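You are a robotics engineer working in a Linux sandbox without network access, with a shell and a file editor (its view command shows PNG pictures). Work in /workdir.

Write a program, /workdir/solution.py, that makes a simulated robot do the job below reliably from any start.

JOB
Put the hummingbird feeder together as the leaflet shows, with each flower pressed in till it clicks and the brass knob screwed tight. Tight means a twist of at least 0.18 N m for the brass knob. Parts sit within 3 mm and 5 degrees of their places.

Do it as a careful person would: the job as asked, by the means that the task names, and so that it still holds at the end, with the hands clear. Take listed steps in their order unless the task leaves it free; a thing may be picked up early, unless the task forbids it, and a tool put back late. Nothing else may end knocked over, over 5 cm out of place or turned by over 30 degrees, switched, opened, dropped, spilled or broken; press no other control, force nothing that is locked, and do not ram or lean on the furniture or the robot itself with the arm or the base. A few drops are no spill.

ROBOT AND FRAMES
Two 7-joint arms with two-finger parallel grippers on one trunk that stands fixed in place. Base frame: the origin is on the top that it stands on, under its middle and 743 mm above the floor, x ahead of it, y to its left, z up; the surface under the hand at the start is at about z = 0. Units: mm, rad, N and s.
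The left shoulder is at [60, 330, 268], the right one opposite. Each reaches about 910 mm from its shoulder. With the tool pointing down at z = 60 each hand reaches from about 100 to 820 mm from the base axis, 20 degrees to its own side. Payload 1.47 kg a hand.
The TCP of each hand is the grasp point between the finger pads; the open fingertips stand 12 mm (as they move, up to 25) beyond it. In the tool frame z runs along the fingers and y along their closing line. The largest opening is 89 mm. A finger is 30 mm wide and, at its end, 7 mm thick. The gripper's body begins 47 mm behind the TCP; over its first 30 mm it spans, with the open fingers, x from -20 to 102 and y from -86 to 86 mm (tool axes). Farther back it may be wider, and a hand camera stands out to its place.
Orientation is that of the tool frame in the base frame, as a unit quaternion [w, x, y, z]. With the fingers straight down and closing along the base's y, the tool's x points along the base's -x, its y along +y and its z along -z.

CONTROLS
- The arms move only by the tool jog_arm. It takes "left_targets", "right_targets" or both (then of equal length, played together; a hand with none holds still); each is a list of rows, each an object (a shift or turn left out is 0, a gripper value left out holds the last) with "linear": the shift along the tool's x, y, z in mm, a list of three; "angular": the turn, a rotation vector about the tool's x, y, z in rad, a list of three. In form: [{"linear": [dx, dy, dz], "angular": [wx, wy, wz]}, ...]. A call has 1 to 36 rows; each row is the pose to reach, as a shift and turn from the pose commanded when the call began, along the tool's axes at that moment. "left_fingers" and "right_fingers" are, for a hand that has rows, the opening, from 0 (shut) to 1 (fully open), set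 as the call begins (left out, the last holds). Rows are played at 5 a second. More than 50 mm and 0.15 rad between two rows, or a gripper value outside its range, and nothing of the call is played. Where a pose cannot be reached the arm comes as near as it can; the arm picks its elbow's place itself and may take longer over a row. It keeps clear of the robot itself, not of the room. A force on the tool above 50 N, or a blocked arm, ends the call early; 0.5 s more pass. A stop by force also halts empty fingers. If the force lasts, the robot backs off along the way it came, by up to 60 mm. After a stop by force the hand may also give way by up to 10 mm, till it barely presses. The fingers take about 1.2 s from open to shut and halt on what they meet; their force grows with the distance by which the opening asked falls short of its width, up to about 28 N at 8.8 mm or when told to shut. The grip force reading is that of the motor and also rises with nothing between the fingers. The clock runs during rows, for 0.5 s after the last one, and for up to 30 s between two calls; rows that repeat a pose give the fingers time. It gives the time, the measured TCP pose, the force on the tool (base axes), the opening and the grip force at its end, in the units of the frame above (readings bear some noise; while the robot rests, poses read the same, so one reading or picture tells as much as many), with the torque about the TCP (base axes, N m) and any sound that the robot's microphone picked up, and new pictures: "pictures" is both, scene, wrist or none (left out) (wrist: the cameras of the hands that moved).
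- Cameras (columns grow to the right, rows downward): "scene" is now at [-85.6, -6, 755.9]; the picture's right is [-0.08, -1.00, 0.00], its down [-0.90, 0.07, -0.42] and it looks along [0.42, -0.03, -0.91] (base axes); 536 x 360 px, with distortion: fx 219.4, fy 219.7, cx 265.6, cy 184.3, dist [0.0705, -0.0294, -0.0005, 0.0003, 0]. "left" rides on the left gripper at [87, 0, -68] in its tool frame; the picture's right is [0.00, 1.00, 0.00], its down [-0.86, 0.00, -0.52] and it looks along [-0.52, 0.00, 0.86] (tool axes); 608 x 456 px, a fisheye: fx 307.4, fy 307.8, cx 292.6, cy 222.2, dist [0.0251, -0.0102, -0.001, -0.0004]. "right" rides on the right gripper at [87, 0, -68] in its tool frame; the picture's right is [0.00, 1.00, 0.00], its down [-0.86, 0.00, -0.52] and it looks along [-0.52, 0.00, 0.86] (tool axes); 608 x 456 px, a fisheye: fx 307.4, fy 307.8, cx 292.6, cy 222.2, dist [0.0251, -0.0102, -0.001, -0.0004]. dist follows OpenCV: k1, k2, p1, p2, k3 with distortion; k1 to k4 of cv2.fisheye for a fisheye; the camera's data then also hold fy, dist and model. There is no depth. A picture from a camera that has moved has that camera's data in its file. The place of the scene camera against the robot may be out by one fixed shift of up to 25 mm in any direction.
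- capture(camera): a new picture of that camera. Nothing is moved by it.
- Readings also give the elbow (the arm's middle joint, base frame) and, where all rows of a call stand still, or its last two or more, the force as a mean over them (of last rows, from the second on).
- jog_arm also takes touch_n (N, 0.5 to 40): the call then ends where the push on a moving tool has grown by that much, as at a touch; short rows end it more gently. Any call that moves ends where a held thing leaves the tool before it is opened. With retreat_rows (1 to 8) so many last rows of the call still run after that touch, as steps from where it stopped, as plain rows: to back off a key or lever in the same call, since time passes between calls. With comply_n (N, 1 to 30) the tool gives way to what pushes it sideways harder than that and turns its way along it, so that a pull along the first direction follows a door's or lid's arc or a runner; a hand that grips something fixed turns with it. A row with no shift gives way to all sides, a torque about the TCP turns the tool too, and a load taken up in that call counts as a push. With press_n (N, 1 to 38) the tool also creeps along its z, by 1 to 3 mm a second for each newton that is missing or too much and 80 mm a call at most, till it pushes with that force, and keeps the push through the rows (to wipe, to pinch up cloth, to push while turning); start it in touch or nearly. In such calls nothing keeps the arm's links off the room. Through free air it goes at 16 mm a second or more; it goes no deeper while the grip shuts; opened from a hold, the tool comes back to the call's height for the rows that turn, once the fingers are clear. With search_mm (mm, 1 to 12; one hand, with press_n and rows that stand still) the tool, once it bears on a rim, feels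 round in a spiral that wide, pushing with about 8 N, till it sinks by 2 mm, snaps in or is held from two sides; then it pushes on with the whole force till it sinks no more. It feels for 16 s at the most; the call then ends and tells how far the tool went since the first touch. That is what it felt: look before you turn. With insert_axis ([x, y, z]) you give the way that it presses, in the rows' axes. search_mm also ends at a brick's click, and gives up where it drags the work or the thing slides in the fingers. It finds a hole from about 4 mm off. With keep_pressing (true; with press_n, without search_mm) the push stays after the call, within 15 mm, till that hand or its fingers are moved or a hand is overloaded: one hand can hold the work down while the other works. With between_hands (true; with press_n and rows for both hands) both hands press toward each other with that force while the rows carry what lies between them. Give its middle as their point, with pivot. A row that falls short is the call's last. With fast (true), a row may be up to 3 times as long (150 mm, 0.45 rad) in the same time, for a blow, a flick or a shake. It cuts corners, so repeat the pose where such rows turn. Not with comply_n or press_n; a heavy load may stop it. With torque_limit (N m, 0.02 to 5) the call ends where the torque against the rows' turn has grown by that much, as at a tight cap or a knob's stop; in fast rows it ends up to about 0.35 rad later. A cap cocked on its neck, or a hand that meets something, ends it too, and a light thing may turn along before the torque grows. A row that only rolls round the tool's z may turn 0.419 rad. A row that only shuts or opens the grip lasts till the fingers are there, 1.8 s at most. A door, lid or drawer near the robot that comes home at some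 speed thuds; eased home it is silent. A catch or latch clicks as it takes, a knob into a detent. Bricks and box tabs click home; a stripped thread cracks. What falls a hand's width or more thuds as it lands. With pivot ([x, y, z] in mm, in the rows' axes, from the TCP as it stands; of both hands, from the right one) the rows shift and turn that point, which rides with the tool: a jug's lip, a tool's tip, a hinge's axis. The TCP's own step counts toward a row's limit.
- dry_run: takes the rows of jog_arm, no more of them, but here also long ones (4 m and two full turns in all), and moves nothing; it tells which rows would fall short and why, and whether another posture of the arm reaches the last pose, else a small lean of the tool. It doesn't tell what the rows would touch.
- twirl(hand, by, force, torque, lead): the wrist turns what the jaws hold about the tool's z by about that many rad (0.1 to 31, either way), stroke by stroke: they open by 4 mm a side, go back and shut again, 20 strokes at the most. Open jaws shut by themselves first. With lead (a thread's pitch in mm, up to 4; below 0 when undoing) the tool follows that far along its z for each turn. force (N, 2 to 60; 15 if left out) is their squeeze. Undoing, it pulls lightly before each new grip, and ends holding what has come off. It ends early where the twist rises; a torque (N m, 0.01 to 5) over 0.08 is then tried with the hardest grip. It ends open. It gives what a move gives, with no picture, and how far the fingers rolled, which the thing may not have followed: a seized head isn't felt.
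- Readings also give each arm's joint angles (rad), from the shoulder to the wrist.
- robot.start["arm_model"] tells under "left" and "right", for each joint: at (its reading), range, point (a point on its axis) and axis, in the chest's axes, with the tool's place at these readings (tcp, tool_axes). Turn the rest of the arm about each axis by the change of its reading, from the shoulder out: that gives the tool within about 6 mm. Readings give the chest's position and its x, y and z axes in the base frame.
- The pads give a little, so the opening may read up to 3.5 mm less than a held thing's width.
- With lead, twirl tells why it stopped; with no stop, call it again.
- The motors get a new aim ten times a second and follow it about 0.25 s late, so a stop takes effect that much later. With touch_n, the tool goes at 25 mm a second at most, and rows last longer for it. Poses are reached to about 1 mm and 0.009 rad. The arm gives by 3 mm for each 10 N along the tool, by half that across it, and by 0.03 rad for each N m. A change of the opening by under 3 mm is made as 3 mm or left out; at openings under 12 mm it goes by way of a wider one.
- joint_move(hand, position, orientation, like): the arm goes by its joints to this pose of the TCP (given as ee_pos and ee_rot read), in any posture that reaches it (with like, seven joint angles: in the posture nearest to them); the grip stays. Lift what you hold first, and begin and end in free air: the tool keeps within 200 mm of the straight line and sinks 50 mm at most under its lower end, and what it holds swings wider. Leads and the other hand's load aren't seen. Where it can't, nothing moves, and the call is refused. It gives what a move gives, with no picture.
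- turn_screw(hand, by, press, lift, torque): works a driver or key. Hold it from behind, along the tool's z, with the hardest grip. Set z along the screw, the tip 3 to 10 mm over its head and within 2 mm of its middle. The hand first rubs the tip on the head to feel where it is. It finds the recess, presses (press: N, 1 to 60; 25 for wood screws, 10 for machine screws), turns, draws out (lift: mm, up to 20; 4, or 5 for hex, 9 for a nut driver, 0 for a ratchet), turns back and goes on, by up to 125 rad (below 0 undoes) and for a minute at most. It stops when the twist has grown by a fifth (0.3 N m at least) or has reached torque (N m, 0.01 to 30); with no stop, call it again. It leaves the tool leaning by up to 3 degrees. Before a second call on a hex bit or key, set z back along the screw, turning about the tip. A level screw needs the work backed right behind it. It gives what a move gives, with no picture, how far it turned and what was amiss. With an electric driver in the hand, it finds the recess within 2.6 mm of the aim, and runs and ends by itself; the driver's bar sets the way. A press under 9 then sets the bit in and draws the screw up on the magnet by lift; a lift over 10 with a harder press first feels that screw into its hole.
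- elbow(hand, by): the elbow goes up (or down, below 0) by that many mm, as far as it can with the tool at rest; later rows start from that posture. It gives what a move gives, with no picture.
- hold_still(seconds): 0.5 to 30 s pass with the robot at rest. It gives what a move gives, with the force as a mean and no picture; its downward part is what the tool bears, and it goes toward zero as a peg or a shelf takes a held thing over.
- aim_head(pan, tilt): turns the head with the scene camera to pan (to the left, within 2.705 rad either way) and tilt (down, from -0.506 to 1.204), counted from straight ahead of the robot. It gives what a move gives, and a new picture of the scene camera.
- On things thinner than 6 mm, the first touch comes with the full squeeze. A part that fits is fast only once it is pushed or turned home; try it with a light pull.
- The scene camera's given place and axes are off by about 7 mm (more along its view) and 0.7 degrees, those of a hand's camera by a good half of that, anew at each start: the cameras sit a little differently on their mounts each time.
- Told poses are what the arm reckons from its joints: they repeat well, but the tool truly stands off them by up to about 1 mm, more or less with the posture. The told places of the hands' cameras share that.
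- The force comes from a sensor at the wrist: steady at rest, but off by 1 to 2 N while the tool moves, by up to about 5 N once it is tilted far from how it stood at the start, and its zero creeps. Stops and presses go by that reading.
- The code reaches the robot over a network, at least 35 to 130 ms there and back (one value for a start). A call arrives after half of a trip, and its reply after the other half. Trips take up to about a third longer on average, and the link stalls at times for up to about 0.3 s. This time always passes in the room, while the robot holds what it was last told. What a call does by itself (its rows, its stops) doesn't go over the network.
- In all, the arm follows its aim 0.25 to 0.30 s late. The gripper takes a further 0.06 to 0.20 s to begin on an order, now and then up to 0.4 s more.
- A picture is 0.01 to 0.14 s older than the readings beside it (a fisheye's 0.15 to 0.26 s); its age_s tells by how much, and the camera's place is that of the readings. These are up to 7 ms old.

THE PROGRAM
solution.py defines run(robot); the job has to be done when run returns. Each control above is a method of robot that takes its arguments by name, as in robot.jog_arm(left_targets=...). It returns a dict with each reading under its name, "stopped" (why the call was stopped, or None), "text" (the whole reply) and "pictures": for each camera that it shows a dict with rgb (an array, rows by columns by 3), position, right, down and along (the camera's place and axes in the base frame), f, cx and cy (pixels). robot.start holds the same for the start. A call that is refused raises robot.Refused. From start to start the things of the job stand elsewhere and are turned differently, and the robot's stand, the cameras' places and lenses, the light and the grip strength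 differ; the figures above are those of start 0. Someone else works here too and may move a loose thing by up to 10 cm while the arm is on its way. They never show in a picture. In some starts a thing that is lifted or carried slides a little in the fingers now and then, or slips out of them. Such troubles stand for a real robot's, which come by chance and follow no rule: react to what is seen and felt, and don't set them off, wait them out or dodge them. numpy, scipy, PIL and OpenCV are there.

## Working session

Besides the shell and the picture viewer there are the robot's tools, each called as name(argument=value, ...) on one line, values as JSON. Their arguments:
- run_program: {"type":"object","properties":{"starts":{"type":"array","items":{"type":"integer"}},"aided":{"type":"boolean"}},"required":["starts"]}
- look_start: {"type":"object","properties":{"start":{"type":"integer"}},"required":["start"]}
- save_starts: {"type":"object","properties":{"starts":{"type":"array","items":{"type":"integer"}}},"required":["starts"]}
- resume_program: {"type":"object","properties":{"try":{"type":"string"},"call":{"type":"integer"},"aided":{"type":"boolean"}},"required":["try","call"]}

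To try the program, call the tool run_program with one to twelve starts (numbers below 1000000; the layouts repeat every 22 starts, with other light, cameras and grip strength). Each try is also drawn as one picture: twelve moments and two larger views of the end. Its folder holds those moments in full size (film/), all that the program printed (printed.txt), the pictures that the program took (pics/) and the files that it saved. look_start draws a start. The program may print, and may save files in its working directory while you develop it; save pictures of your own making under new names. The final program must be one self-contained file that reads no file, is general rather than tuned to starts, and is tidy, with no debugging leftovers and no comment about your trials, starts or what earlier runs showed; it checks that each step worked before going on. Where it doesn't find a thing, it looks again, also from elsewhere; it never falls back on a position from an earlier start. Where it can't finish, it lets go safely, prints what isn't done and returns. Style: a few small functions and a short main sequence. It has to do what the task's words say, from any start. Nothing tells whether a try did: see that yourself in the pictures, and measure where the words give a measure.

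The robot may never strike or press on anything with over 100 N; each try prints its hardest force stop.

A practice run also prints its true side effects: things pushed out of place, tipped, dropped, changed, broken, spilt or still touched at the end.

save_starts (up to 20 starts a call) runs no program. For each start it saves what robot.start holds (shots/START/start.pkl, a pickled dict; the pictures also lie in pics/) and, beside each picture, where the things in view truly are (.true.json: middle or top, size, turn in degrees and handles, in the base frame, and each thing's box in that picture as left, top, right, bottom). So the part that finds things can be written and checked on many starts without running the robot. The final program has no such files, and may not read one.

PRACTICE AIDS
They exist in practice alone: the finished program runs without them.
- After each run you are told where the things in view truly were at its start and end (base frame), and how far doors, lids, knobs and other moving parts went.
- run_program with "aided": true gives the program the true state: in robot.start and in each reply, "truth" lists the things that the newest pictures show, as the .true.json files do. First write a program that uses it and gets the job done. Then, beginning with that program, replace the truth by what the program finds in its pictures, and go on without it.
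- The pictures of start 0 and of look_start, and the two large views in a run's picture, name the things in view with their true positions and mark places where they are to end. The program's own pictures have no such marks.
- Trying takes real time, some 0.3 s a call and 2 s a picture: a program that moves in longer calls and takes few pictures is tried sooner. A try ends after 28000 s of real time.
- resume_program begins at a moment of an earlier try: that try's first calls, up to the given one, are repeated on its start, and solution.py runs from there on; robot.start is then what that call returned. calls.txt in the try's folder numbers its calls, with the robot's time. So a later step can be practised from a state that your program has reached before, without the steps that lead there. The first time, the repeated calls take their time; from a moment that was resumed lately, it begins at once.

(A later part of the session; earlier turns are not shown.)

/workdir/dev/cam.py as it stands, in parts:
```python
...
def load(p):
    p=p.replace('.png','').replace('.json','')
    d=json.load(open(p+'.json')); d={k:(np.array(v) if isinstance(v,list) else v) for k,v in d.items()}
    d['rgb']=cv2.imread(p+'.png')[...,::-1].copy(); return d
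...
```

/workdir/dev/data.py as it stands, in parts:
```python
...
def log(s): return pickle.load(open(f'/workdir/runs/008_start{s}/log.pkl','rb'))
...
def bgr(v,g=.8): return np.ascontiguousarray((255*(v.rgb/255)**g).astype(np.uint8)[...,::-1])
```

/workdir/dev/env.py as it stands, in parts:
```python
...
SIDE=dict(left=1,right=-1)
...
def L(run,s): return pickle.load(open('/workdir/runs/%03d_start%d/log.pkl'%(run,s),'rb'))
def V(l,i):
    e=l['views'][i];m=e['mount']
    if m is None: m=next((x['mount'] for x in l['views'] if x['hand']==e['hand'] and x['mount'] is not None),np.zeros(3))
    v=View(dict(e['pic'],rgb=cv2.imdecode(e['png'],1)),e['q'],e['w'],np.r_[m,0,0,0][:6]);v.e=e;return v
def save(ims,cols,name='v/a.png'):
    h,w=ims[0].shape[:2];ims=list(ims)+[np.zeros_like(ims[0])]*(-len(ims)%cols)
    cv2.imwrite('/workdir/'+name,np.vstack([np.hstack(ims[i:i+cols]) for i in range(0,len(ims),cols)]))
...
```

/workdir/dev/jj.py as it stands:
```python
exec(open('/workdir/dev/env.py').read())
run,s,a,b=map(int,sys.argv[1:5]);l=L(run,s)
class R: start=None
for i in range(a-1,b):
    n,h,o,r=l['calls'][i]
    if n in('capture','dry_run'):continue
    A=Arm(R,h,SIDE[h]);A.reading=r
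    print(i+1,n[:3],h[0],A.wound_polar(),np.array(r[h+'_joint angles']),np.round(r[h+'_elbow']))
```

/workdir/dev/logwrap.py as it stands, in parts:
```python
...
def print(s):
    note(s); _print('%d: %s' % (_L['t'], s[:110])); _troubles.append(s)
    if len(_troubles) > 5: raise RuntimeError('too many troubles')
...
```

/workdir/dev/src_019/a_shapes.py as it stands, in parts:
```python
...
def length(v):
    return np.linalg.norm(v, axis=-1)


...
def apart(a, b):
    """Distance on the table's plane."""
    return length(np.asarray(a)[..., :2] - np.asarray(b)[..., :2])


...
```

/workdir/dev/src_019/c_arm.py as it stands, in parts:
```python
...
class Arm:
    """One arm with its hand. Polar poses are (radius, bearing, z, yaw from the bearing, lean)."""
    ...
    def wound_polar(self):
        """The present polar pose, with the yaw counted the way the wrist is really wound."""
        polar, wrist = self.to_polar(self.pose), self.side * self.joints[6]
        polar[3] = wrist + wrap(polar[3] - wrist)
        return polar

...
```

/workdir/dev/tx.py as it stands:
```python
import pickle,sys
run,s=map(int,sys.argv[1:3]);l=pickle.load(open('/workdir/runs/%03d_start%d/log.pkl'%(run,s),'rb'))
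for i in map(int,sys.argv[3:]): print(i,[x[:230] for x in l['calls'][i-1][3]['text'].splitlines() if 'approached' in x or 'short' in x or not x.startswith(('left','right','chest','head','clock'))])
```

```bash
cd /workdir; export OMP_NUM_THREADS=1; python dev/jj.py 19 65 421 429; python dev/tx.py 19 65 426 427 | cut -c1-400; python dev/jj.py 19 55 453 478; python dev/tx.py 19 55 468 469 | cut -c1-400;  W=200 dev/tr 19 55 "did not get" 1 0 14
```

```text
421 joi r [515.24   0.3  230.3   -0.27   0.66] [-0.08 -0.16  0.37  2.47 -0.51  0.21  0.74] [  63. -311.  565.]
422 joi r [524.47   0.25 230.1   -0.01   0.76] [ 0.22 -0.12  0.02  2.55 -0.1  -0.06  0.1 ] [  76. -325.  565.]
423 joi r [524.45   0.25 221.    -0.01   0.76] [ 0.19 -0.1   0.04  2.56 -0.13 -0.09  0.12] [  83. -323.  565.]
424 hol r [524.29   0.25 221.5   -0.01   0.76] [ 0.19 -0.1   0.04  2.56 -0.12 -0.09  0.12] [  83. -324.  565.]
426 jog r [558.79   0.23 222.4   -0.01   0.77] [ 0.17  0.    0.05  2.44 -0.06 -0.07  0.05] [ 112. -318.  561.]
427 jog r [558.78   0.3  194.4   -0.03   0.75] [ 0.12  0.07  0.17  2.45 -0.05 -0.14  0.06] [ 131. -313.  557.]
428 joi r [559.32   0.3  230.8   -0.03   0.75] [ 0.12 -0.01  0.15  2.42 -0.23 -0.02  0.23] [ 107. -317.  562.]
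429 joi r [536.65   0.37 230.    -0.47   0.59] [ 0.14 -0.05  0.28  2.28 -0.62  0.47  1.02] [  94. -310.  563.]
426 []
427 ['stops so far: 1, the hardest at 50 N', 'stopped in row 3 (right hand): the force on the tool passed its limit at 50 N (the readings are from after the stop); the commanded pose is now the measured one']
453 joi l [400.1   -1.25 190.5   -0.75   0.5 ] [ 1.48 -0.4  -0.36  2.66  0.45  0.58 -1.22] [ 72. 400. 557.]
454 joi l [399.91  -1.27 221.3   -0.81   0.57] [ 1.47 -0.45 -0.36  2.62  0.49  0.68 -1.31] [ 70. 416. 553.]
455 joi l [488.94  -1.27 221.3   -0.81   0.56] [ 1.55 -0.12 -0.41  2.32  0.65  0.7  -1.41] [ 81. 318. 565.]
456 joi l [606.72  -1.27 221.4   -0.81   0.56] [ 0.76  0.28  0.43  1.89  0.51  0.71 -1.27] [136. 227. 537.]
457 hol r [300.04  -0.95 305.1    0.     0.3 ] [-0.94 -0.89 -0.01  2.61 -0.01  1.13  0.01] [ -56. -173.  493.]
459 jog l [629.7   -1.32 221.7   -0.76   0.56] [ 0.83  0.34  0.43  1.82  0.45  0.68 -1.16] [139. 210. 529.]
460 jog l [630.35  -1.32 179.7   -0.76   0.56] [ 0.83  0.4   0.45  1.86  0.46  0.58 -1.21] [149. 198. 520.]
461 jog l [630.57  -1.32 161.1   -0.76   0.56] [ 0.83  0.44  0.46  1.87  0.47  0.56 -1.24] [156. 192. 514.]
462 jog l [630.57  -1.32 161.3   -0.76   0.56] [ 0.83  0.43  0.45  1.88  0.46  0.54 -1.23] [155. 192. 515.]
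463 jog l [630.13  -1.32 187.2   -0.76   0.56] [ 0.83  0.39  0.45  1.86  0.45  0.6  -1.2 ] [148. 201. 521.]
464 jog l [635.67  -1.33 185.4   -0.75   0.56] [ 0.84  0.41  0.45  1.84  0.44  0.59 -1.18] [149. 196. 518.]
465 jog l [636.23  -1.33 175.6   -0.75   0.56] [ 0.84  0.42  0.45  1.85  0.44  0.57 -1.19] [152. 193. 516.]
466 jog l [638.4   -1.33 174.3   -0.76   0.57] [ 0.83  0.43  0.46  1.84  0.45  0.56 -1.21] [154. 192. 514.]
467 jog l [639.35  -1.33 173.4   -0.76   0.58] [ 0.83  0.44  0.47  1.84  0.45  0.56 -1.21] [155. 191. 514.]
468 jog l [636.14  -1.33 185.3   -0.75   0.56] [ 0.83  0.42  0.46  1.82  0.44  0.62 -1.18] [152. 195. 517.]
469 jog l [636.26  -1.33 185.5   -0.75   0.56] [ 0.83  0.42  0.46  1.82  0.44  0.62 -1.18] [152. 195. 517.]
471 jog l [636.11  -1.33 186.3   -0.75   0.56] [ 0.83  0.41  0.46  1.82  0.44  0.62 -1.18] [152. 195. 517.]
472 jog l [636.09  -1.33 186.3   -0.75   0.56] [ 0.83  0.41  0.46  1.82  0.44  0.62 -1.18] [152. 195. 517.]
473 jog l [636.09  -1.33 186.3   -0.75   0.56] [ 0.83  0.41  0.46  1.82  0.44  0.62 -1.18] [152. 195. 517.]
474 jog l [636.09  -1.33 186.3   -0.75   0.56] [ 0.83  0.41  0.46  1.82  0.44  0.62 -1.18] [152. 195. 517.]
475 jog l [636.09  -1.33 186.3   -0.75   0.56] [ 0.83  0.41  0.46  1.82  0.44  0.62 -1.18] [152. 195. 517.]
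476 joi l [579.73  -0.6  276.7   -0.54   0.52] [ 0.24  0.06  0.29  2.    0.44  0.69 -0.9 ] [123. 299. 557.]
477 joi l [559.91  -0.34 309.9   -0.46   0.51] [ 0.52 -0.04 -0.25  2.01  0.36  0.75 -0.74] [101. 322. 563.]
478 hol r [300.02  -0.95 305.     0.     0.3 ] [-0.94 -0.89 -0.01  2.61 -0.01  1.13  0.01] [ -56. -173.  493.]
468 []
469 ['left hand out of reach, approached as far as the arm can: row 1 (row 1: the arm would meet the other arm; short by 24.0 mm and 0.017 rad)']
== 55
#472 A step failed: the left hand did not get where it was sent.
#473 l 1 fingers=1 [210.6 -288. 186.3] F [-1.1 0.7 1.7] w 88.8 
#474 l 4 [210.6 -288. 186.3] w 88.8 
#474 REFUSED joint_move it found no way there; nothing moved
#475 l 1 [210.6 -288. 186.3] F [-1.1 0.9 1.5] w 88.8 
#476 l jm [537.4 1.1 276.7] err 1.3 dq [-0.23 0.01 0.29 -0.01 0.44 0.04 -0.23] w 88.8 
#477 l jm [587.9 143.4 309.9] err 0.6 dq [0.3 0.01 -0.25 -0.01 0.36 0.03 -0.17] w 88.8 
#480 l jm [388.7 7.9 307.2] err 0.7 dq [-0.05 0. 0.05 0. 0.04 -0.01 -0.02] w 88.8 
#481 l jm [284.5 -13.6 304.9] err 0.7 dq [-0.04 0. 0.04 0. -0.01 -0.01 -0.] w 88.8 
#484 l jm [430.4 132.4 304.8] err 0.4 dq [-0.02 0. 0.02 0. 0. -0. -0.] w 88.8 
#487 l jm [448.8 358. 305.] err 0.2 dq [0.07 0. -0.04 -0. 0.13 -0. -0.03] w 88.8 
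#488 l jm [427.3 427.6 304.6] err 0.5 dq [0.19 -0. -0.13 0. 0.16 -0.01 -0.] w 88.8 
#491 l jm [353.8 436.9 304.9] err 0.8 dq [0.02 0. -0.01 -0. 0.02 0. 0.01] w 88.8 
#492 l jm [283.4 434.7 304.4] err 0.6 dq [-0.08 -0. 0.03 0.01 -0.14 -0.01 -0.03] w 88.8 
#493 l jm [266.5 431.7 304.6] err 0.6 dq [-0.15 -0.01 0.07 0.01 -0.13 -0.03 -0.11] w 88.8 
```

```bash
cd /workdir; export OMP_NUM_THREADS=1; cat > /tmp/sing.py <<'E'
exec(open('/workdir/dev/env.py').read())
class R: start=None
for f in sorted(glob.glob('/workdir/runs/01[2-9]_*/log.pkl')):
    C=pickle.load(open(f,'rb'))['calls']
    for i,(nm,h,op,r) in enumerate(C):
        if nm not in('jog_arm','joint_move'):continue
        j=np.array(r[h+'_joint angles']);F=np.array(r[h+'_force']);plain=not any(k in op for k in('touch_n','press_n'))
        if nm=='jog_arm' and abs(j[1])<.12 and abs(j[5])<.2 or plain and length(F[:2])>4 and not any('fingers' in k for k in op) or 'limit' in str(r['stopped']):
            A=Arm(R,h,SIDE[h]);A.reading=r
            print(f[15:25],i+1,nm[:3],list(op.keys())[-1:] ,A.wound_polar()[[0,2,3,4]].round(1),j[[1,2,4,5]],F,'STOP'*('limit' in str(r['stopped'])))
E
python /tmp/sing.py | cut -c1-170 | head -70; grep -n "^42[5-8]" runs/019_start65/calls.txt | cut -c1-600
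```

```text
12_start11 208 jog [] [496.4  65.7   0.5   1.1] [ 0.29 -0.24 -2.2   0.76] [ 1.1 -4.   0.7] 
12_start11 212 jog [] [443.9  57.9   0.6   1.1] [ 0.23 -0.14 -2.1   0.89] [ 1.2 -4.   0.9] 
12_start11 277 jog [] [403.3  89.    0.3   0.6] [-0.08 -0.5  -2.02  0.2 ] [ 0.6 -2.3  0. ] 
12_start11 278 jog [] [496.7  66.5   0.5   1.1] [ 0.31 -0.41 -2.21  0.73] [ 1.  -4.   0.7] 
12_start11 282 jog [] [443.3  58.1   0.6   1.1] [ 0.23 -0.32 -2.09  0.84] [ 1.  -3.9  0.7] 
12_start12 71 jog ['left_fingers'] [658.2 280.1   0.    0.1] [ 0.62  0.23 -0.09  1.37] [-0.3 -1.8  1.6] STOP
12_start21 308 jog [] [567.1 225.6   0.    0.7] [ 0.02 -0.16  0.01  0.03] [ 0.2 -1.7 -2.8] 
12_start21 309 jog [] [567.  221.5   0.    0.7] [ 0.03 -0.15  0.03  0.02] [ 0.  -1.2 -2.7] 
12_start21 310 jog ['touch_n'] [567.8 203.2   0.    0.7] [ 0.07 -0.12  0.1  -0.04] [-0.2 -1.4 -1.1] 
12_start21 313 jog [] [566.8 186.6  -0.    0.7] [ 0.11  0.07  0.07 -0.12] [ 0.1 -0.9 -1.8] 
12_start21 314 jog ['right_fingers'] [566.5 232.8  -0.    0.7] [0.   0.01 0.   0.02] [ 0.  -1.2 -1.7] 
13_start26 80 jog ['insert_axis'] [552.2 162.    0.    0.5] [ 0.12  0.1  -0.03  0.2 ] [-0.4  0.2  1. ] 
13_start26 81 jog ['right_fingers'] [552.1 161.9   0.    0.5] [ 0.12  0.1  -0.03  0.2 ] [-0.1  0.1  0.7] 
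13_start37 188 jog [] [476.9  90.3   0.4   0.5] [ 0.12 -0.07 -1.31  0.14] [ 0.2 -0.4  1.4] 
13_start37 197 jog ['left_fingers'] [466.9  99.8  -0.1   0.4] [0.05 0.28 0.14 0.17] [-0.3 -0.3  0.6] 
15_start20 69 jog [] [590.4 148.5  -0.   -0. ] [ 0.48  0.03 -0.01  1.03] [ 4.1 -5.9 -3.4] 
15_start24 278 jog [] [542.7 219.9   0.    0.8] [-0.04 -0.33 -0.35 -0.07] [-3.3  0.7 -0.8] 
15_start24 280 jog [] [544.5 221.8   0.    0.8] [-0.04 -0.4  -0.13 -0.07] [-1.8  0.4  1.4] 
15_start24 286 jog ['left_fingers'] [545.9 184.1   0.    0.8] [ 0.07 -0.29 -0.15 -0.2 ] [-0.3 -0.1  0.2] 
15_start24 291 jog [] [543.7 173.1  -0.    0.7] [ 0.09 -0.3  -0.12 -0.19] [-1.1 -0.4  4.7] 
15_start24 292 jog ['touch_n'] [543.5 173.3   0.    0.7] [ 0.08 -0.23 -0.17 -0.19] [-1.2  0.1  1.2] 
15_start24 293 jog [] [543.2 203.3  -0.    0.7] [ 0.   -0.24 -0.18 -0.09] [-0.7 -0.3 -0.3] 
15_start24 294 jog ['left_fingers'] [543.8 233.5   0.    0.7] [-0.07 -0.26 -0.1   0.01] [-0.3  0.1 -0.1] 
15_start26 288 jog ['touch_n'] [412.5  41.2   0.    0.3] [ 0.1   0.07 -0.01  0.11] [-0.1 -0.1 -0.5] 
15_start34 207 jog ['right_fingers'] [265.6  36.9  -0.4   0.3] [-0.31  0.02 -0.67  0.12] [-1.3 -1.6  2.5] STOP
15_start42 90 jog [] [616.3 180.8   0.    0.5] [ 0.27  0.23 -0.21  0.32] [ 3.   4.1 -1.4] 
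15_start42 347 jog [] [546.8 220.9   0.1   0.8] [-0.07 -1.1   0.12 -0.07] [ 0.6 -0.2 -0.4] 
16_start43 79 jog [] [568.6 222.    0.    0.6] [ 0.03 -0.04 -0.    0.19] [ 0.5  0.  -1.1] 
16_start43 82 jog [] [569.  187.9  -0.    0.6] [ 0.1  -0.08 -0.01  0.09] [0.2 0.  0. ] 
16_start43 235 jog [] [492.7 103.3   0.    0.5] [ 0.11  0.2  -0.24 -0.02] [ 0.2  0.5 -0.5] 
16_start52 378 jog [] [579.3 220.7  -0.3   0.8] [0.09 0.59 1.   0.14] [-0.6  0.8 -0.3] 
18_start48 279 jog ['insert_axis'] [552.2 161.9  -0.    0.5] [ 0.12  0.06 -0.04  0.19] [-0.5 -0.1  0.3] 
18_start48 280 jog ['right_fingers'] [552.2 161.9  -0.    0.5] [ 0.12  0.06 -0.04  0.19] [ 0.3 -0.2 -0.1] 
18_start48 530 jog ['touch_n'] [412.2  41.5   0.    0.3] [ 0.1   0.03 -0.03  0.11] [ 0.1 -0.2 -1.2] 
19_start42 464 jog [] [671.7 173.1  -0.    0.5] [ 0.44  0.03 -0.03  0.38] [ 3.9 -1.8  7.6] 
19_start60 561 jog ['touch_n'] [520.6 159.2   0.2   0.6] [ 0.04  0.38 -0.77  0.18] [-0.2 -0.3  0.6] 
19_start60 562 jog ['left_fingers'] [520.6 159.1   0.3   0.6] [ 0.04  0.39 -0.73  0.18] [0.2 0.2 0.2] 
19_start60 566 jog ['insert_axis'] [529.6 172.6   0.2   0.6] [ 0.03  0.4  -0.72  0.2 ] [ 0.8  2.9 15.7] 
19_start65 132 jog [] [568.3 222.5  -0.    0.6] [ 0.03 -0.01 -0.01  0.19] [-0.3  1.2 -1.4] 
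19_start65 135 jog [] [568.7 189.6   0.    0.6] [ 0.1  -0.   -0.01  0.09] [-0.5  1.4  0.3] 
19_start65 426 jog [] [558.8 222.4  -0.    0.8] [ 0.    0.05 -0.06 -0.07] [ 1.8 -7.2  1.7] 
19_start65 427 jog [] [558.8 194.4  -0.    0.8] [ 0.07  0.17 -0.05 -0.14] [2.  1.  2.4] STOP
19_start65 534 jog [] [559.3 221.1   0.    0.8] [ 0.01  0.01  0.02 -0.07] [-0.9  2.3  0.4] 
19_start65 538 jog [] [558.5 186.1  -0.    0.8] [ 0.09  0.01  0.08 -0.18] [-0.6  2.4 -0.1] 
19_start65 539 jog ['right_fingers'] [559.4 184.8   0.    0.8] [ 0.1  -0.06  0.12 -0.18] [-0.2  2.   0.5] 
19_start65 543 jog [] [559.2 183.3  -0.    0.8] [ 0.1   0.03  0.07 -0.18] [-0.5  2.4  0.4] 
19_start65 544 jog ['right_fingers'] [560.  232.8  -0.    0.8] [-0.02 -0.16 -0.15 -0.03] [-0.1  2.1  0.1] 
425:425 666.0 s capture
426:426 667.4 s jog_arm
427:427 668.5 s jog_arm
428:428 670.0 s joint_move
```

```bash
cd /workdir; export OMP_NUM_THREADS=1; sed -n '331,349p;464,481p' runs/019_start54/dev.txt | grep -v " jm " | sed 's/  */ /g' | cut -c1-170; python - <<'E'
exec(open('dev/env.py').read())
l=L(19,54);ims=[]
ids=[i for i,e in enumerate(l['views']) if 333<e['n']<=344 or 488<e['n']<=501]
print(ids)
for i in ids[:4]:
    v=V(l,i);ims.append(cv2.resize(bgr(v),(456,342)))
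save(ims,2)
E
```

```text
 527.6 #332 PLAN flower [335.74 39.33 14.84 0.01 1.01 0.71] left [407.39 -0.79 30.6 0.81 -0.45] off [-2. 0. 18.47] -> [399.46 -1. 158.19 -0.26 0.56] 
 533.9 #337 . l jog 1 fingers=0.46 [336.1 39.5 109.9] F [0.6 0.5 0.6] w 41.1 
 541.5 #344 fit flower [347.24 39.65 21. 0.26 0. 0.19] 0.24 v [42, 43] TRUE [330.0, 39.0, 10.0] tilt 58 yaw -89.0
 541.5 #344 fit flower [338.51 39.57 14.84 5.92 1.01 0.83] 0.31 v [42, 43] TRUE [330.0, 39.0, 10.0] tilt 58 yaw -89.0
 541.5 #344 fit brass knob [329.21 40.04 9. 0.31 0. -0.15] 0.15 v [42, 43] TRUE [465.0, -478.0, 13.0] tilt 0 yaw -133.0
 541.5 #344 fit brass knob [339.82 38.89 13.95 3.26 2.39 -0.01] 0.19 v [42, 43] TRUE [465.0, -478.0, 13.0] tilt 0 yaw -133.0
 541.5 #344 fit flower [ 434.66 -122.26 21. -0.32 0. 0.26] -0.06 v [42, 43] TRUE [298.0, -97.0, 134.0] tilt 0 yaw -38.0
 541.5 #344 fit flower [ 446.97 -124.77 3.2 -0.08 3.14 0.41] 0.14 v [42, 43] TRUE [298.0, -97.0, 134.0] tilt 0 yaw -38.0
 541.5 #344 fit flower [422.66 297.74 21. -0.25 0. 0.53] 0.02 v [42, 43] TRUE [423.0, 310.0, 10.0] tilt 58 yaw 142.0
 541.5 #344 fit flower [425.01 300.47 14.84 0.09 1.01 -0.17] 0.31 v [42, 43] TRUE [423.0, 310.0, 10.0] tilt 58 yaw 142.0
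 541.5 #344 NO PLAN flower [425.01 300.47 14.84 0.09 1.01 -0.17]
 541.5 #344 NO PLAN flower [430.26 309.26 14.84 -0.13 1.01 -0. ]
 769.9 #487 PLAN flower [335.76 40.55 14.84 -0.02 1.01 0.67] left [406.73 -0.79 30.6 0.78 -0.45] off [-2. 0. 18.47] -> [398.24 -1. 158.19 -0.26 0.56] 
 778.8 #493 . l jog 1 fingers=0.46 [335.8 40.7 109.6] F [0.3 0.6 0.4] w 40.7 
 787.9 #501 fit flower [345.68 39.54 21. 0.04 0. 0.7 ] 0.24 v [69, 70] TRUE [330.0, 39.0, 10.0] tilt 58 yaw -89.0
 787.9 #501 fit flower [337.73 39.62 14.84 5.67 1.01 -0.28] 0.30 v [69, 70] TRUE [330.0, 39.0, 10.0] tilt 58 yaw -89.0
 787.9 #501 fit flower [ 436.73 -131.16 21. 0.38 0. -0.22] -0.04 v [69, 70] TRUE [298.0, -97.0, 134.0] tilt 0 yaw -38.0
 787.9 #501 fit flower [ 443.15 -131.48 14.84 4.91 1.01 0.39] 0.10 v [69, 70] TRUE [298.0, -97.0, 134.0] tilt 0 yaw -38.0
 787.9 #501 fit brass knob [661.04 5.84 9. 0.05 0. -0.25] 0.19 v [69, 70] TRUE [465.0, -478.0, 13.0] tilt 0 yaw -133.0
 787.9 #501 fit brass knob [650.4 12.06 13.95 0.77 2.39 0.36] 0.22 v [69, 70] TRUE [465.0, -478.0, 13.0] tilt 0 yaw -133.0
 787.9 #501 A step failed: the flower is not where it was.
[42, 43, 69, 70]
```

View /workdir/v/a.png

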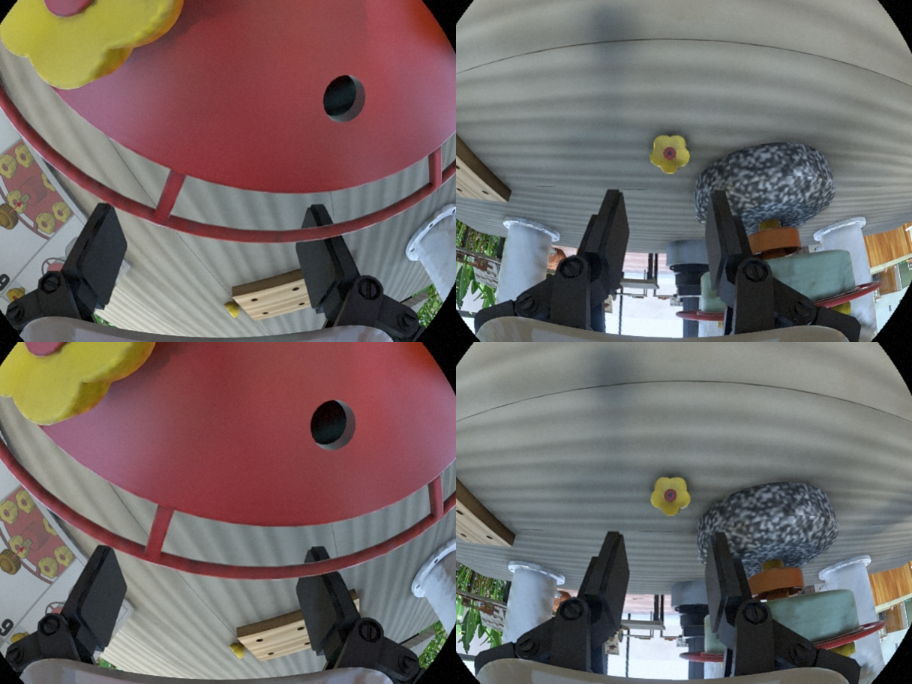

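```bash
cd /workdir; export OMP_NUM_THREADS=1; cat > dev/moved.py <<'E'
exec(open('/workdir/dev/env.py').read())
for run in sys.argv[1:]:
  for f in sorted(glob.glob('/workdir/runs/%03d_*/dev.txt'%int(run))):
    X=open(f).read().splitlines();l=None
    for i,x in enumerate(X):
        if 'fingers missed' in x or 'fingers met' in x:
            l=l or pickle.load(open(f[:-7]+'log.pkl','rb'));n=int(x.split()[1][1:]);r=l['calls'][n-1];p=np.array(r[3][r[1]+'_ee_pos'])
            B={tuple(t['centre']) for e in l['views'] if e['n']<=n for t in e['truth'] if t['centre'][2]<30};k=[j for j,e in enumerate(l['views']) if e['n']>n][:12]
            A={tuple(t['centre']) for j in k for t in l['views'][j]['truth'] if t['centre'][2]<30}
            print(f[15:26],x[:13],x[-14:],p,'w',r[3][r[1]+'_width'],'new',[(a,int(apart(a,p))) for a in A if min(apart(a,b) for b in B)>2])
E
python dev/moved.py 18 19; grep "fit flower\|fit brass\|SURVEY" runs/019_start58/dev.txt | sed 's/  */ /g' | cut -c1-140 | head -24
```

```text
18_start28/  527.1 #356 A he brass knob. [ 266.2 -652.6   28.8] w 0.0 new [((213.0, -637.0, 13.0), 55)]
18_start33/  150.2 #95 A  sed the basin. [ 185.5 -118.    38.9] w 5.9 new [((244.0, -154.0, 17.0), 68)]
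19_start57/  318.2 #201 A ed the flower. [465.  -79.1  34.6] w 0.0 new [((376.0, -75.0, 13.0), 89)]
19_start60/  380.8 #282 A ed the flower. [454.8  74.8  34.7] w 0.0 new [((379.0, 44.0, 13.0), 81)]
19_start61/  105.2 #64 A   the ant moat. [368.5 -85.3  47.5] w 0.0 new [((399.0, -141.0, 17.0), 63)]
19_start63/  292.6 #186 A ed the flower. [463.7 158.3  34.9] w 0.0 new [((407.0, 90.0, 10.0), 88)]
19_start65/  243.0 #148 A ed the flower. [515.4  68.5  33.9] w 0.0 new [((449.0, 84.0, 13.0), 68)]
19_start75/  464.7 #322 A ed the flower. [309.3 285.6  34.1] w 0.0 new [((268.0, 223.0, 10.0), 74)]
 55.3 #52 fit flower [519.21 498.03 21. -0.02 0. -0.4 ] 0.57 v [3, 4, 2] TRUE [518.0, 496.0, 13.0] tilt 0 yaw -7.0
 55.3 #52 fit flower [521.32 502.51 14.84 4.26 1.01 0.18] 0.41 v [3, 4, 2] TRUE [518.0, 496.0, 13.0] tilt 0 yaw -7.0
 55.3 #52 fit flower [124.2 619.38 21. 0.06 0. 0.55] 0.68 v [4, 3, 6] TRUE [125.0, 617.0, 13.0] tilt 0 yaw -18.0
 55.3 #52 fit flower [120.17 623.86 14.84 5.39 1.01 0.21] 0.65 v [4, 3, 6] TRUE [125.0, 617.0, 13.0] tilt 0 yaw -18.0
 55.3 #52 fit brass knob [118.87 624.66 9. -0.12 0. 0.11] 0.45 v [4, 3, 6] TRUE [366.0, -167.0, 13.0] tilt 0 yaw -9.0
 55.3 #52 fit brass knob [120.92 623.25 13.95 2.24 2.39 -0.2 ] 0.54 v [4, 3, 6] TRUE [366.0, -167.0, 13.0] tilt 0 yaw -9.0
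 55.3 #52 fit flower [185.19 709.08 21. -0.36 0. 0.35] 0.45 v [4, 2, 3] TRUE [185.0, 707.0, 13.0] tilt 0 yaw 162.0
 55.3 #52 fit flower [183.27 715.33 14.84 4.81 1.01 0.12] 0.39 v [4, 2, 3] TRUE [185.0, 707.0, 13.0] tilt 0 yaw 162.0
 55.3 #52 fit brass knob [181.57 717.21 9. -0.03 0. 0.22] 0.36 v [4, 2, 3] TRUE [366.0, -167.0, 13.0] tilt 0 yaw -9.0
 55.3 #52 fit brass knob [183.42 713.92 13.95 2.09 2.39 -0.01] 0.43 v [4, 2, 3] TRUE [366.0, -167.0, 13.0] tilt 0 yaw -9.0
 55.3 #52 fit flower [481.5 657.56 21. -0.04 0. -0.3 ] 0.45 v [3, 4, 1] TRUE [481.0, 655.0, 13.0] tilt 0 yaw 140.0
 55.3 #52 fit flower [483.56 663.69 14.84 4.52 1.01 0.12] 0.41 v [3, 4, 1] TRUE [481.0, 655.0, 13.0] tilt 0 yaw 140.0
 55.3 #52 fit flower [281.76 733.11 21. -0.16 0. 0.6 ] 0.48 v [3, 4, 2] TRUE [281.0, 730.0, 13.0] tilt 0 yaw -175.0
 55.3 #52 fit flower [279.38 740.27 14.84 5.1 1.01 0.43] 0.43 v [3, 4, 2] TRUE [281.0, 730.0, 13.0] tilt 0 yaw -175.0
 55.3 #52 fit brass knob [279.33 740.87 9. 0.26 0. -0.02] 0.36 v [3, 4, 2] TRUE [366.0, -167.0, 13.0] tilt 0 yaw -9.0
 55.3 #52 fit brass knob [280.12 738.6 13.95 1.99 2.39 -0.07] 0.49 v [3, 4, 2] TRUE [366.0, -167.0, 13.0] tilt 0 yaw -9.0
 55.3 #52 fit brass knob [380.16 722.9 9. 0.13 0. 0.17] 0.30 v [3, 2, 1] TRUE [366.0, -167.0, 13.0] tilt 0 yaw -9.0
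 55.3 #52 fit brass knob [380.61 717.69 13.95 2.01 2.39 0.24] 0.38 v [3, 2, 1] TRUE [366.0, -167.0, 13.0] tilt 0 yaw -9.0
 55.3 #52 fit brass knob [ 364.53 -167.45 9. 0.2 0. -0.06] 0.43 v [7, 2, 6] TRUE [366.0, -167.0, 13.0] tilt 0 yaw -9.0
 55.3 #52 fit brass knob [ 365.31 -165.51 13.95 4.34 2.39 -0.14] 0.46 v [7, 2, 6] TRUE [366.0, -167.0, 13.0] tilt 0 yaw -9.0
 55.3 #52 fit flower holder [319.49 616.61 0. 0.33 0. 1.24] 0.46 v [4, 2, 1] TRUE [320.0, 615.0, 9.0] tilt 0 yaw -90.0
 55.3 #52 SURVEY Leaflet(foot=array([550.2 , 246.93, 0. ]), facing=np.float64(3.158672653589793)) [array([-0.32, -0.97, 2.21, 0. , 0. , -0. 
 218.1 #144 fit flower [124.4 618.72 21. 0.06 0. 0.55] 0.71 v [19] TRUE [125.0, 617.0, 13.0] tilt 0 yaw -18.0
 218.1 #144 fit flower [122.99 612.22 14.84 1.38 1.01 0.47] 0.58 v [19] TRUE [125.0, 617.0, 13.0] tilt 0 yaw -18.0
```

```bash
cd /workdir; ls; wc -l src/*; cat src/a_shapes.py src/b_view.py
```

```text
dev
pics
runs
shots
solution.py
src
start0
v
  251 src/a_shapes.py
   83 src/b2_fit.py
  105 src/b3_find.py
  113 src/b_view.py
  229 src/c_arm.py
  170 src/d_bench.py
  193 src/e_plan.py
  258 src/f_task.py
 1402 total
"""Puts the hummingbird feeder together: moat, basin, cover, six flowers, brass knob.

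Units are mm, rad and N, in the base frame.
A tool pose is (x, y, z, yaw, lean): yaw points to the camera's side of the hand, and lean
swings the fingers toward that side. The fingers always close along a level line.
A thing's pose is (x, y, z, heading, tilt, spin): the point on its axis where it is gripped,
the way and the angle that its top is tipped, and its turn about its own axis.
"""
import re
from dataclasses import dataclass, replace
from functools import cached_property
from itertools import chain, groupby, islice, product

import cv2
import numpy as np
from scipy import ndimage, optimize
from scipy.spatial.transform import Rotation
from scipy.stats import qmc

PI = np.pi
UP = np.array([0.0, 0.0, 1.0])


class Trouble(Exception):
    """A step did not go as it should and has to be tried anew."""


# ---------------------------------------------------------------- geometry

def wrap(angle):
    return (angle + PI) % (2 * PI) - PI


def length(v):
    return np.linalg.norm(v, axis=-1)


def unit(v):
    return v / (length(v)[..., None] + 1e-9)


def level(angle):
    """Level unit vectors at these bearings."""
    return np.stack([np.cos(angle), np.sin(angle), np.zeros_like(angle)], -1)


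def turns(count, period=2 * PI):
    return np.arange(count) * period / count


def apart(a, b):
    """Distance on the table's plane."""
    return length(np.asarray(a)[..., :2] - np.asarray(b)[..., :2])


def raised(pose, by):
    pose = np.array(pose, float)
    pose[..., 2] += by
    return pose


def tool_axes(pose):
    yaw, lean = np.asarray(pose)[..., 3], np.asarray(pose)[..., 4, None]
    return np.stack([level(yaw) * np.cos(lean) + UP * np.sin(lean), level(yaw - PI / 2),
                     level(yaw) * np.sin(lean) - UP * np.cos(lean)], -1)


def backed(pose, by):
    """The tool pose drawn back along its fingers."""
    pose = np.array(pose, float)
    pose[..., :3] -= by * tool_axes(pose)[..., 2]
    return pose


def tool_at(point, offset, yaw, lean):
    """The tool pose that brings `offset` (tool axes) to `point`."""
    pose = np.array([0, 0, 0, yaw, lean], float)
    pose[:3] = point - tool_axes(pose) @ offset
    return pose


def thing_axes(pose):
    return Rotation.from_euler("ZYZ", pose[..., 3:]).as_matrix()


# A solid is a function that gives the distance of points from it, below zero inside.

def outside(*excess):
    return np.sqrt(sum(np.maximum(e, 0) ** 2 for e in excess)) + np.minimum(np.max(excess, 0), 0)


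def box(centre, half, axes=np.eye(3)):
    return lambda points: outside(*np.moveaxis(abs((points - centre) @ axes) - half, -1, 0))


def post(centre, radius, bottom, top):
    return lambda points: outside(apart(points, centre) - radius,
                                  np.maximum(points[..., 2] - top, bottom - points[..., 2]))


def balls(centres, radii):
    return lambda points: (length(points[..., None, :] - centres) - radii).min(-1)


# ---------------------------------------------------------------- the things of the job

ROD_TOP = 168
PORT_RADIUS = 50
COVER_PLATE = 129
FLOWER_TOP = 144.7


def petals(radius, angle):
    return radius * (1 - (radius > 12) * 0.16 * (1 - abs(np.cos(2.5 * angle))))


def oblong(radius, angle):
    return radius / np.maximum(abs(np.cos(angle)), abs(np.sin(angle)) / 1.6)


@dataclass(eq=False)
class Kind:
    """A shape, given as a (radius, height) profile that is swept round the axis."""
    name: str
    colour: str
    profile: list
    bulk: list              # (radius, top) of upright cylinders that enclose it
    grip: float = 0         # height at which the fingers take it
    width: float = 0        # its width there
    bite: float = 0         # how far below that the fingertips go
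    seat: float = 0         # height of its underside in the finished feeder
    rests: tuple = (0,)     # tilts, in degrees, at which it can lie
    period: float = 0       # spin after which it looks the same again; 0 if it is round
    outline: object = None  # radius as a function of the angle, if it is not round
    rings: tuple = ()       # further circles (height, radius) that show as edges

    @cached_property
    def mesh(self):
        """Surface points by profile point and angle, counted from the grip point."""
        radius, height = np.array(self.profile, float).T
        angle = turns(60)
        radius = self.outline(radius[:, None], angle) if self.outline else radius[:, None]
        return radius[..., None] * level(angle) + (height - self.grip)[:, None, None] * UP

    @cached_property
    def section(self):
        """The solid part of the profile, in cells of half a millimetre."""
        cells = np.zeros((400, 400), np.uint8)
        half = np.array(self.profile) * 2
        for side in (1, -1):
            cv2.fillPoly(cells, [np.int32(half * (side, 1) + (200, 10))], 1)
        return cv2.erode(cells, np.ones((5, 5))) > 0

    def contains(self, points):
        radius = length(points[..., :2])
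        if self.outline:
            angle = np.arctan2(points[..., 1], points[..., 0])
            radius = radius ** 2 / (self.outline(radius, angle) + 1e-9)
        row = np.clip(2 * (points[..., 2] + self.grip) + 10.5, 0, 399).astype(int)
        return self.section[row, np.clip(2 * radius + 200.5, 0, 399).astype(int)]

    def rest_height(self, tilt):
        """Height of the grip point over what it lies on."""
        radius, height = np.array(self.profile, float).T
        return (radius * abs(np.sin(tilt)) - (height - self.grip) * np.cos(tilt)).max()


FOOT = Kind("foot", "stone",
            [(0, 0), (73, 0), (75, 12), (71.5, 26), (58, 40), (34, 52), (10.5, 55), (10.5, 58),
             (3.6, 58), (3.6, ROD_TOP), (0, ROD_TOP)],
            [(76, 26), (71, 40), (55, 58), (5, ROD_TOP)])
ROD = Kind("rod", "yellow", [(3.6, 0), (3.6, 20), (3.6, 40), (0, 40)], [(5, 40)], seat=ROD_TOP - 40)
HOLDER = Kind("flower holder", "wood", [(0, 0), (55, 0), (55, 18), (0, 18)], [(88, 18)],
              period=PI, outline=oblong)
MOAT = Kind("ant moat", "copper",
            [(4, 0), (27, 0), (28, 19), (24.3, 19), (24.3, 3), (11, 3), (11, 34), (4, 34), (4, 1)],
            [(29, 20), (11, 34)], grip=30, width=20.5, bite=7, seat=58)
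BASIN = Kind("basin", "green",
             [(4, 0), (68, 0), (71, 34), (67, 34), (67, 6), (10.2, 6), (10.2, 34), (4, 34), (4, 1)],
             [(72, 34)], grip=25, width=20.2, bite=11, seat=92)
COVER = Kind("cover", "red",
             [(4, 0), (74.7, 0), (74.7, 9), (15, 9), (15, 34), (4, 34), (4, 1)],
             [(94, 9), (15, 34)], grip=24, width=29.6, bite=11, seat=120,
             rings=((7.5, 94), (7.5, 89.8)))
FLOWER = Kind("flower", "yellow",
              [(0, 0), (3.6, 0), (4.5, 2), (4.5, 9), (9.5, 9), (15, 17), (15, 24.2), (0, 24.2)],
              [(15, 25)], grip=21, width=28.7, bite=11.5, seat=120.5, rests=(0, 58, 90, 180),
              period=2 * PI / 5, outline=petals, rings=((24.2, 4.3),))
KNOB = Kind("brass knob", "yellow",
            [(0, 0), (13.6, 0), (15.1, 14), (8, 14), (8, 20.5), (5, 23.2), (0, 25)],
            [(15, 25)], grip=9, width=29.2, bite=5.5, seat=154, rests=(0, 88, 137))
KINDS = (FOOT, HOLDER, COVER, BASIN, MOAT, FLOWER, KNOB)


@dataclass(eq=False)
class Thing:
    kind: Kind
    pose: np.ndarray

    @property
    def upright(self):
        return abs(self.pose[4]) < 0.2

    @property
    def tipped(self):
        return 0.2 <= self.pose[4] < 3

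    @property
    def floor(self):
        """Height of its lowest point."""
        return self.pose[2] - self.kind.rest_height(self.pose[4])

    @property
    def middle(self):
        """The middle of the box around it."""
        surface = self.kind.mesh.reshape(-1, 3) @ thing_axes(self.pose).T
        return self.pose[:3] + (surface.min(0) + surface.max(0)) / 2

    @property
    def solids(self):
        if self.kind is HOLDER:
            return [box(self.pose[:3], (55, 88, 18), thing_axes(self.pose))]
        bulk = self.kind.bulk
        if not self.upright:
            surface = self.kind.mesh @ thing_axes(self.pose).T
            bulk = [(length(surface[..., :2]).max(), np.ptp(surface[..., 2]))]
        return [post(self.pose, radius, self.floor, self.floor + top) for radius, top in bulk]


@dataclass
class Leaflet:
    """A tent of card; `foot` is the middle of its printed side's lower edge."""
    foot: np.ndarray
    facing: float

    @property
    def axes(self):
        """Toward the reader, to the reader's right, up."""
        return np.stack([level(self.facing), level(self.facing + PI / 2), UP], -1)

    @property
    def corners(self):
        local = [(x, y, z) for x, z in ((0, 0), (-135, 265), (-195, 0)) for y in (-213, 213)]
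        return self.foot + np.array(local) @ self.axes.T

    def solid(self, points):
        x, y, z = np.moveaxis((points - self.foot) @ self.axes, -1, 0)
        section = np.max([0.891 * x + 0.454 * z, -0.975 * (x + 195) + 0.22 * z, z - 267], 0)
        return outside(section, abs(y) - 212) - 4


# ---------------------------------------------------------------- pictures

OPEN = 88.8
CAMERA = np.array([87, 0, -68])
# Middle and spread of log(red / green) and log(green / blue), counted from the table's own.
TINTS = {"yellow": ((0.15, 1.15), (0.27, 0.72)), "copper": ((0.82, 0.72), (0.45, 0.36)),
         "red": ((1.1, 0), (0.62, 0.28)), "green": ((-0.27, -0.02), (0.14, 0.13)),
         "wood": ((0.17, 0.24), (0.11, 0.1)), "table": ((0, 0), (0.16, 0.2)),
         "stone": ((-0.06, -0.14), (0.14, 0.1))}


def fingertip(opening):
    """How far the fingertips stand beyond the TCP."""
    return np.interp(opening, (0, 18, 31, 44, 58, 71, OPEN), (24.4, 25.3, 25, 23.8, 21.6, 18.5, 12.3))


def blur(image, sigma):
    return cv2.GaussianBlur(np.float32(image), (0, 0), sigma)


class View:
    """A picture of a hand's camera. `mount` is how that camera sits off its told place:
    a shift and a turn about the TCP, both in tool axes."""

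    def __init__(self, picture, tool, opening, mount):
        self.picture, self.tool, self.opening = picture, tool, opening
        self.rgb = np.float32(picture["rgb"])
        self.set_mount(mount)

    def set_mount(self, mount):
        shift, turn = mount.reshape(2, 3) @ tool_axes(self.tool).T
        turn = Rotation.from_rotvec(turn).as_matrix()
        self.eye = self.tool[:3] + turn @ (self.picture["position"] - self.tool[:3]) + shift
        self.axes = turn @ np.column_stack([self.picture[way] for way in ("right", "down", "along")])

    def from_tool(self, points):
        return self.tool[:3] + points @ tool_axes(self.tool).T

    def project(self, points):
        lens, local = self.picture, (points - self.eye) @ self.axes
        aside = np.hypot(local[..., :1], local[..., 1:2]) + 1e-9
        angle = np.minimum(np.arctan2(aside, local[..., 2:]), 1.4)
        scale = angle * np.polyval([*lens["dist"][::-1], 1], angle ** 2) / aside
        return local[..., :2] * scale * (lens["f"], lens["fy"]) + (lens["cx"], lens["cy"])

    def sample(self, image, points):
        """The image's values where a two-dimensional array of points shows."""
        return cv2.remap(image, np.float32(self.project(points)), None, cv2.INTER_LINEAR)

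    def shadow(self, points):
        """The pixels that a convex body with these corners hides."""
        mask = np.zeros(self.rgb.shape[:2], np.uint8)
        pixels = np.int32(self.project(points.reshape(-1, 3)).round())
        return cv2.dilate(cv2.fillConvexPoly(mask, cv2.convexHull(pixels), 1), np.ones((7, 7))) > 0

    @cached_property
    def free(self):
        """One where the picture shows the room, zero where the hand or the lens's rim is."""
        row, column = np.indices(self.rgb.shape[:2])
        free = np.hypot(column - self.picture["cx"], row - self.picture["cy"]) < 330
        y, tip = self.opening / 2, fingertip(self.opening)
        finger = [(y, tip), (y + 8, tip), (y, tip - 55), (y + 15, tip - 55)]
        knuckle = [(y + 6, tip - 36), (y + 22, tip - 36), (y + 52, -62), (y, -62)]
        palm = [(0, -46), (70, -46), (0, -80), (70, -80)]
        for side, body in product((1, -1), (finger, knuckle, palm)):
            corners = np.array([(x, side * y, z) for x in (-15, 16) for y, z in body])
            free &= ~self.shadow(self.from_tool(corners))
        return np.float32(free)

    @cached_property
    def edges(self):
        """For each pixel, how clear an edge it is on, as a vector at twice the edge's angle."""
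        light = self.rgb * (1 + (self.rgb / 255) ** 5)
        slope_y, slope_x = np.gradient(blur(light, 0.7), axis=(0, 1))
        slope = (slope_y - 1j * slope_x) / (blur(light, 3) + 20)
        field = ((2.5 * slope - 1.5 * slope.mean(-1, keepdims=True)) ** 2).sum(-1)
        strength = np.sqrt(abs(field)) + 1e-9
        field /= strength * (blur(cv2.dilate(strength, np.ones((5, 5))), 1) + 0.1)
        return np.float32(np.dstack([field.real, field.imag, np.ones(field.shape)]))

    @cached_property
    def tint(self):
        tint = -np.diff(np.log(blur(self.rgb, 0.8) + 6))
        dull = (self.free > 0) & (abs(tint - (0.06, 0.1)) < (0.2, 0.3)).all(-1)
        return tint - np.median(tint[dull], 0)

    def colour(self, name):
        """How much each pixel is of that colour; stone is speckled, and sun bleaches pale things."""
        middle, spread = np.float32(TINTS[name])
        amount = np.clip(1.5 - length((self.tint - middle) / spread) ** 2, 0, 1)
        if name == "stone":
            speckle = blur(length(self.edges[..., :2]), 4) - length(blur(self.edges[..., :2], 4))
            amount *= np.clip(6 * speckle - 0.9, 0, 1)
        if name in ("yellow", "wood"):
            red, green = self.rgb[..., 0], self.rgb[..., 1]
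            bleached = np.minimum((green - 215) / 15, (green + 14 - red) / 8)
            amount = np.maximum(amount, np.minimum(bleached, 0.7))
        return amount

    def hide(self, corners):
        self.free[self.shadow(np.linspace(corners[:, None], corners, 6))] = 0

    def match(self, field, pieces):
        """How well each set of short lines (set, line, end, xyz) lies on edges, and its weight."""
        ends = self.project(pieces)
        middle = np.float32(ends.mean(2))
        way = (ends[:, :, 1] - ends[:, :, 0]) @ (1, 1j) + 1e-6
        weight = np.sqrt(abs(way))
        seen = cv2.remap(field, middle, None, cv2.INTER_LINEAR)
        agreement = (seen[..., :2] @ (1, -1j) * (way / abs(way)) ** 2).real
        return np.array([(weight * agreement).sum(1), (weight * seen[..., 2]).sum(1)])
```

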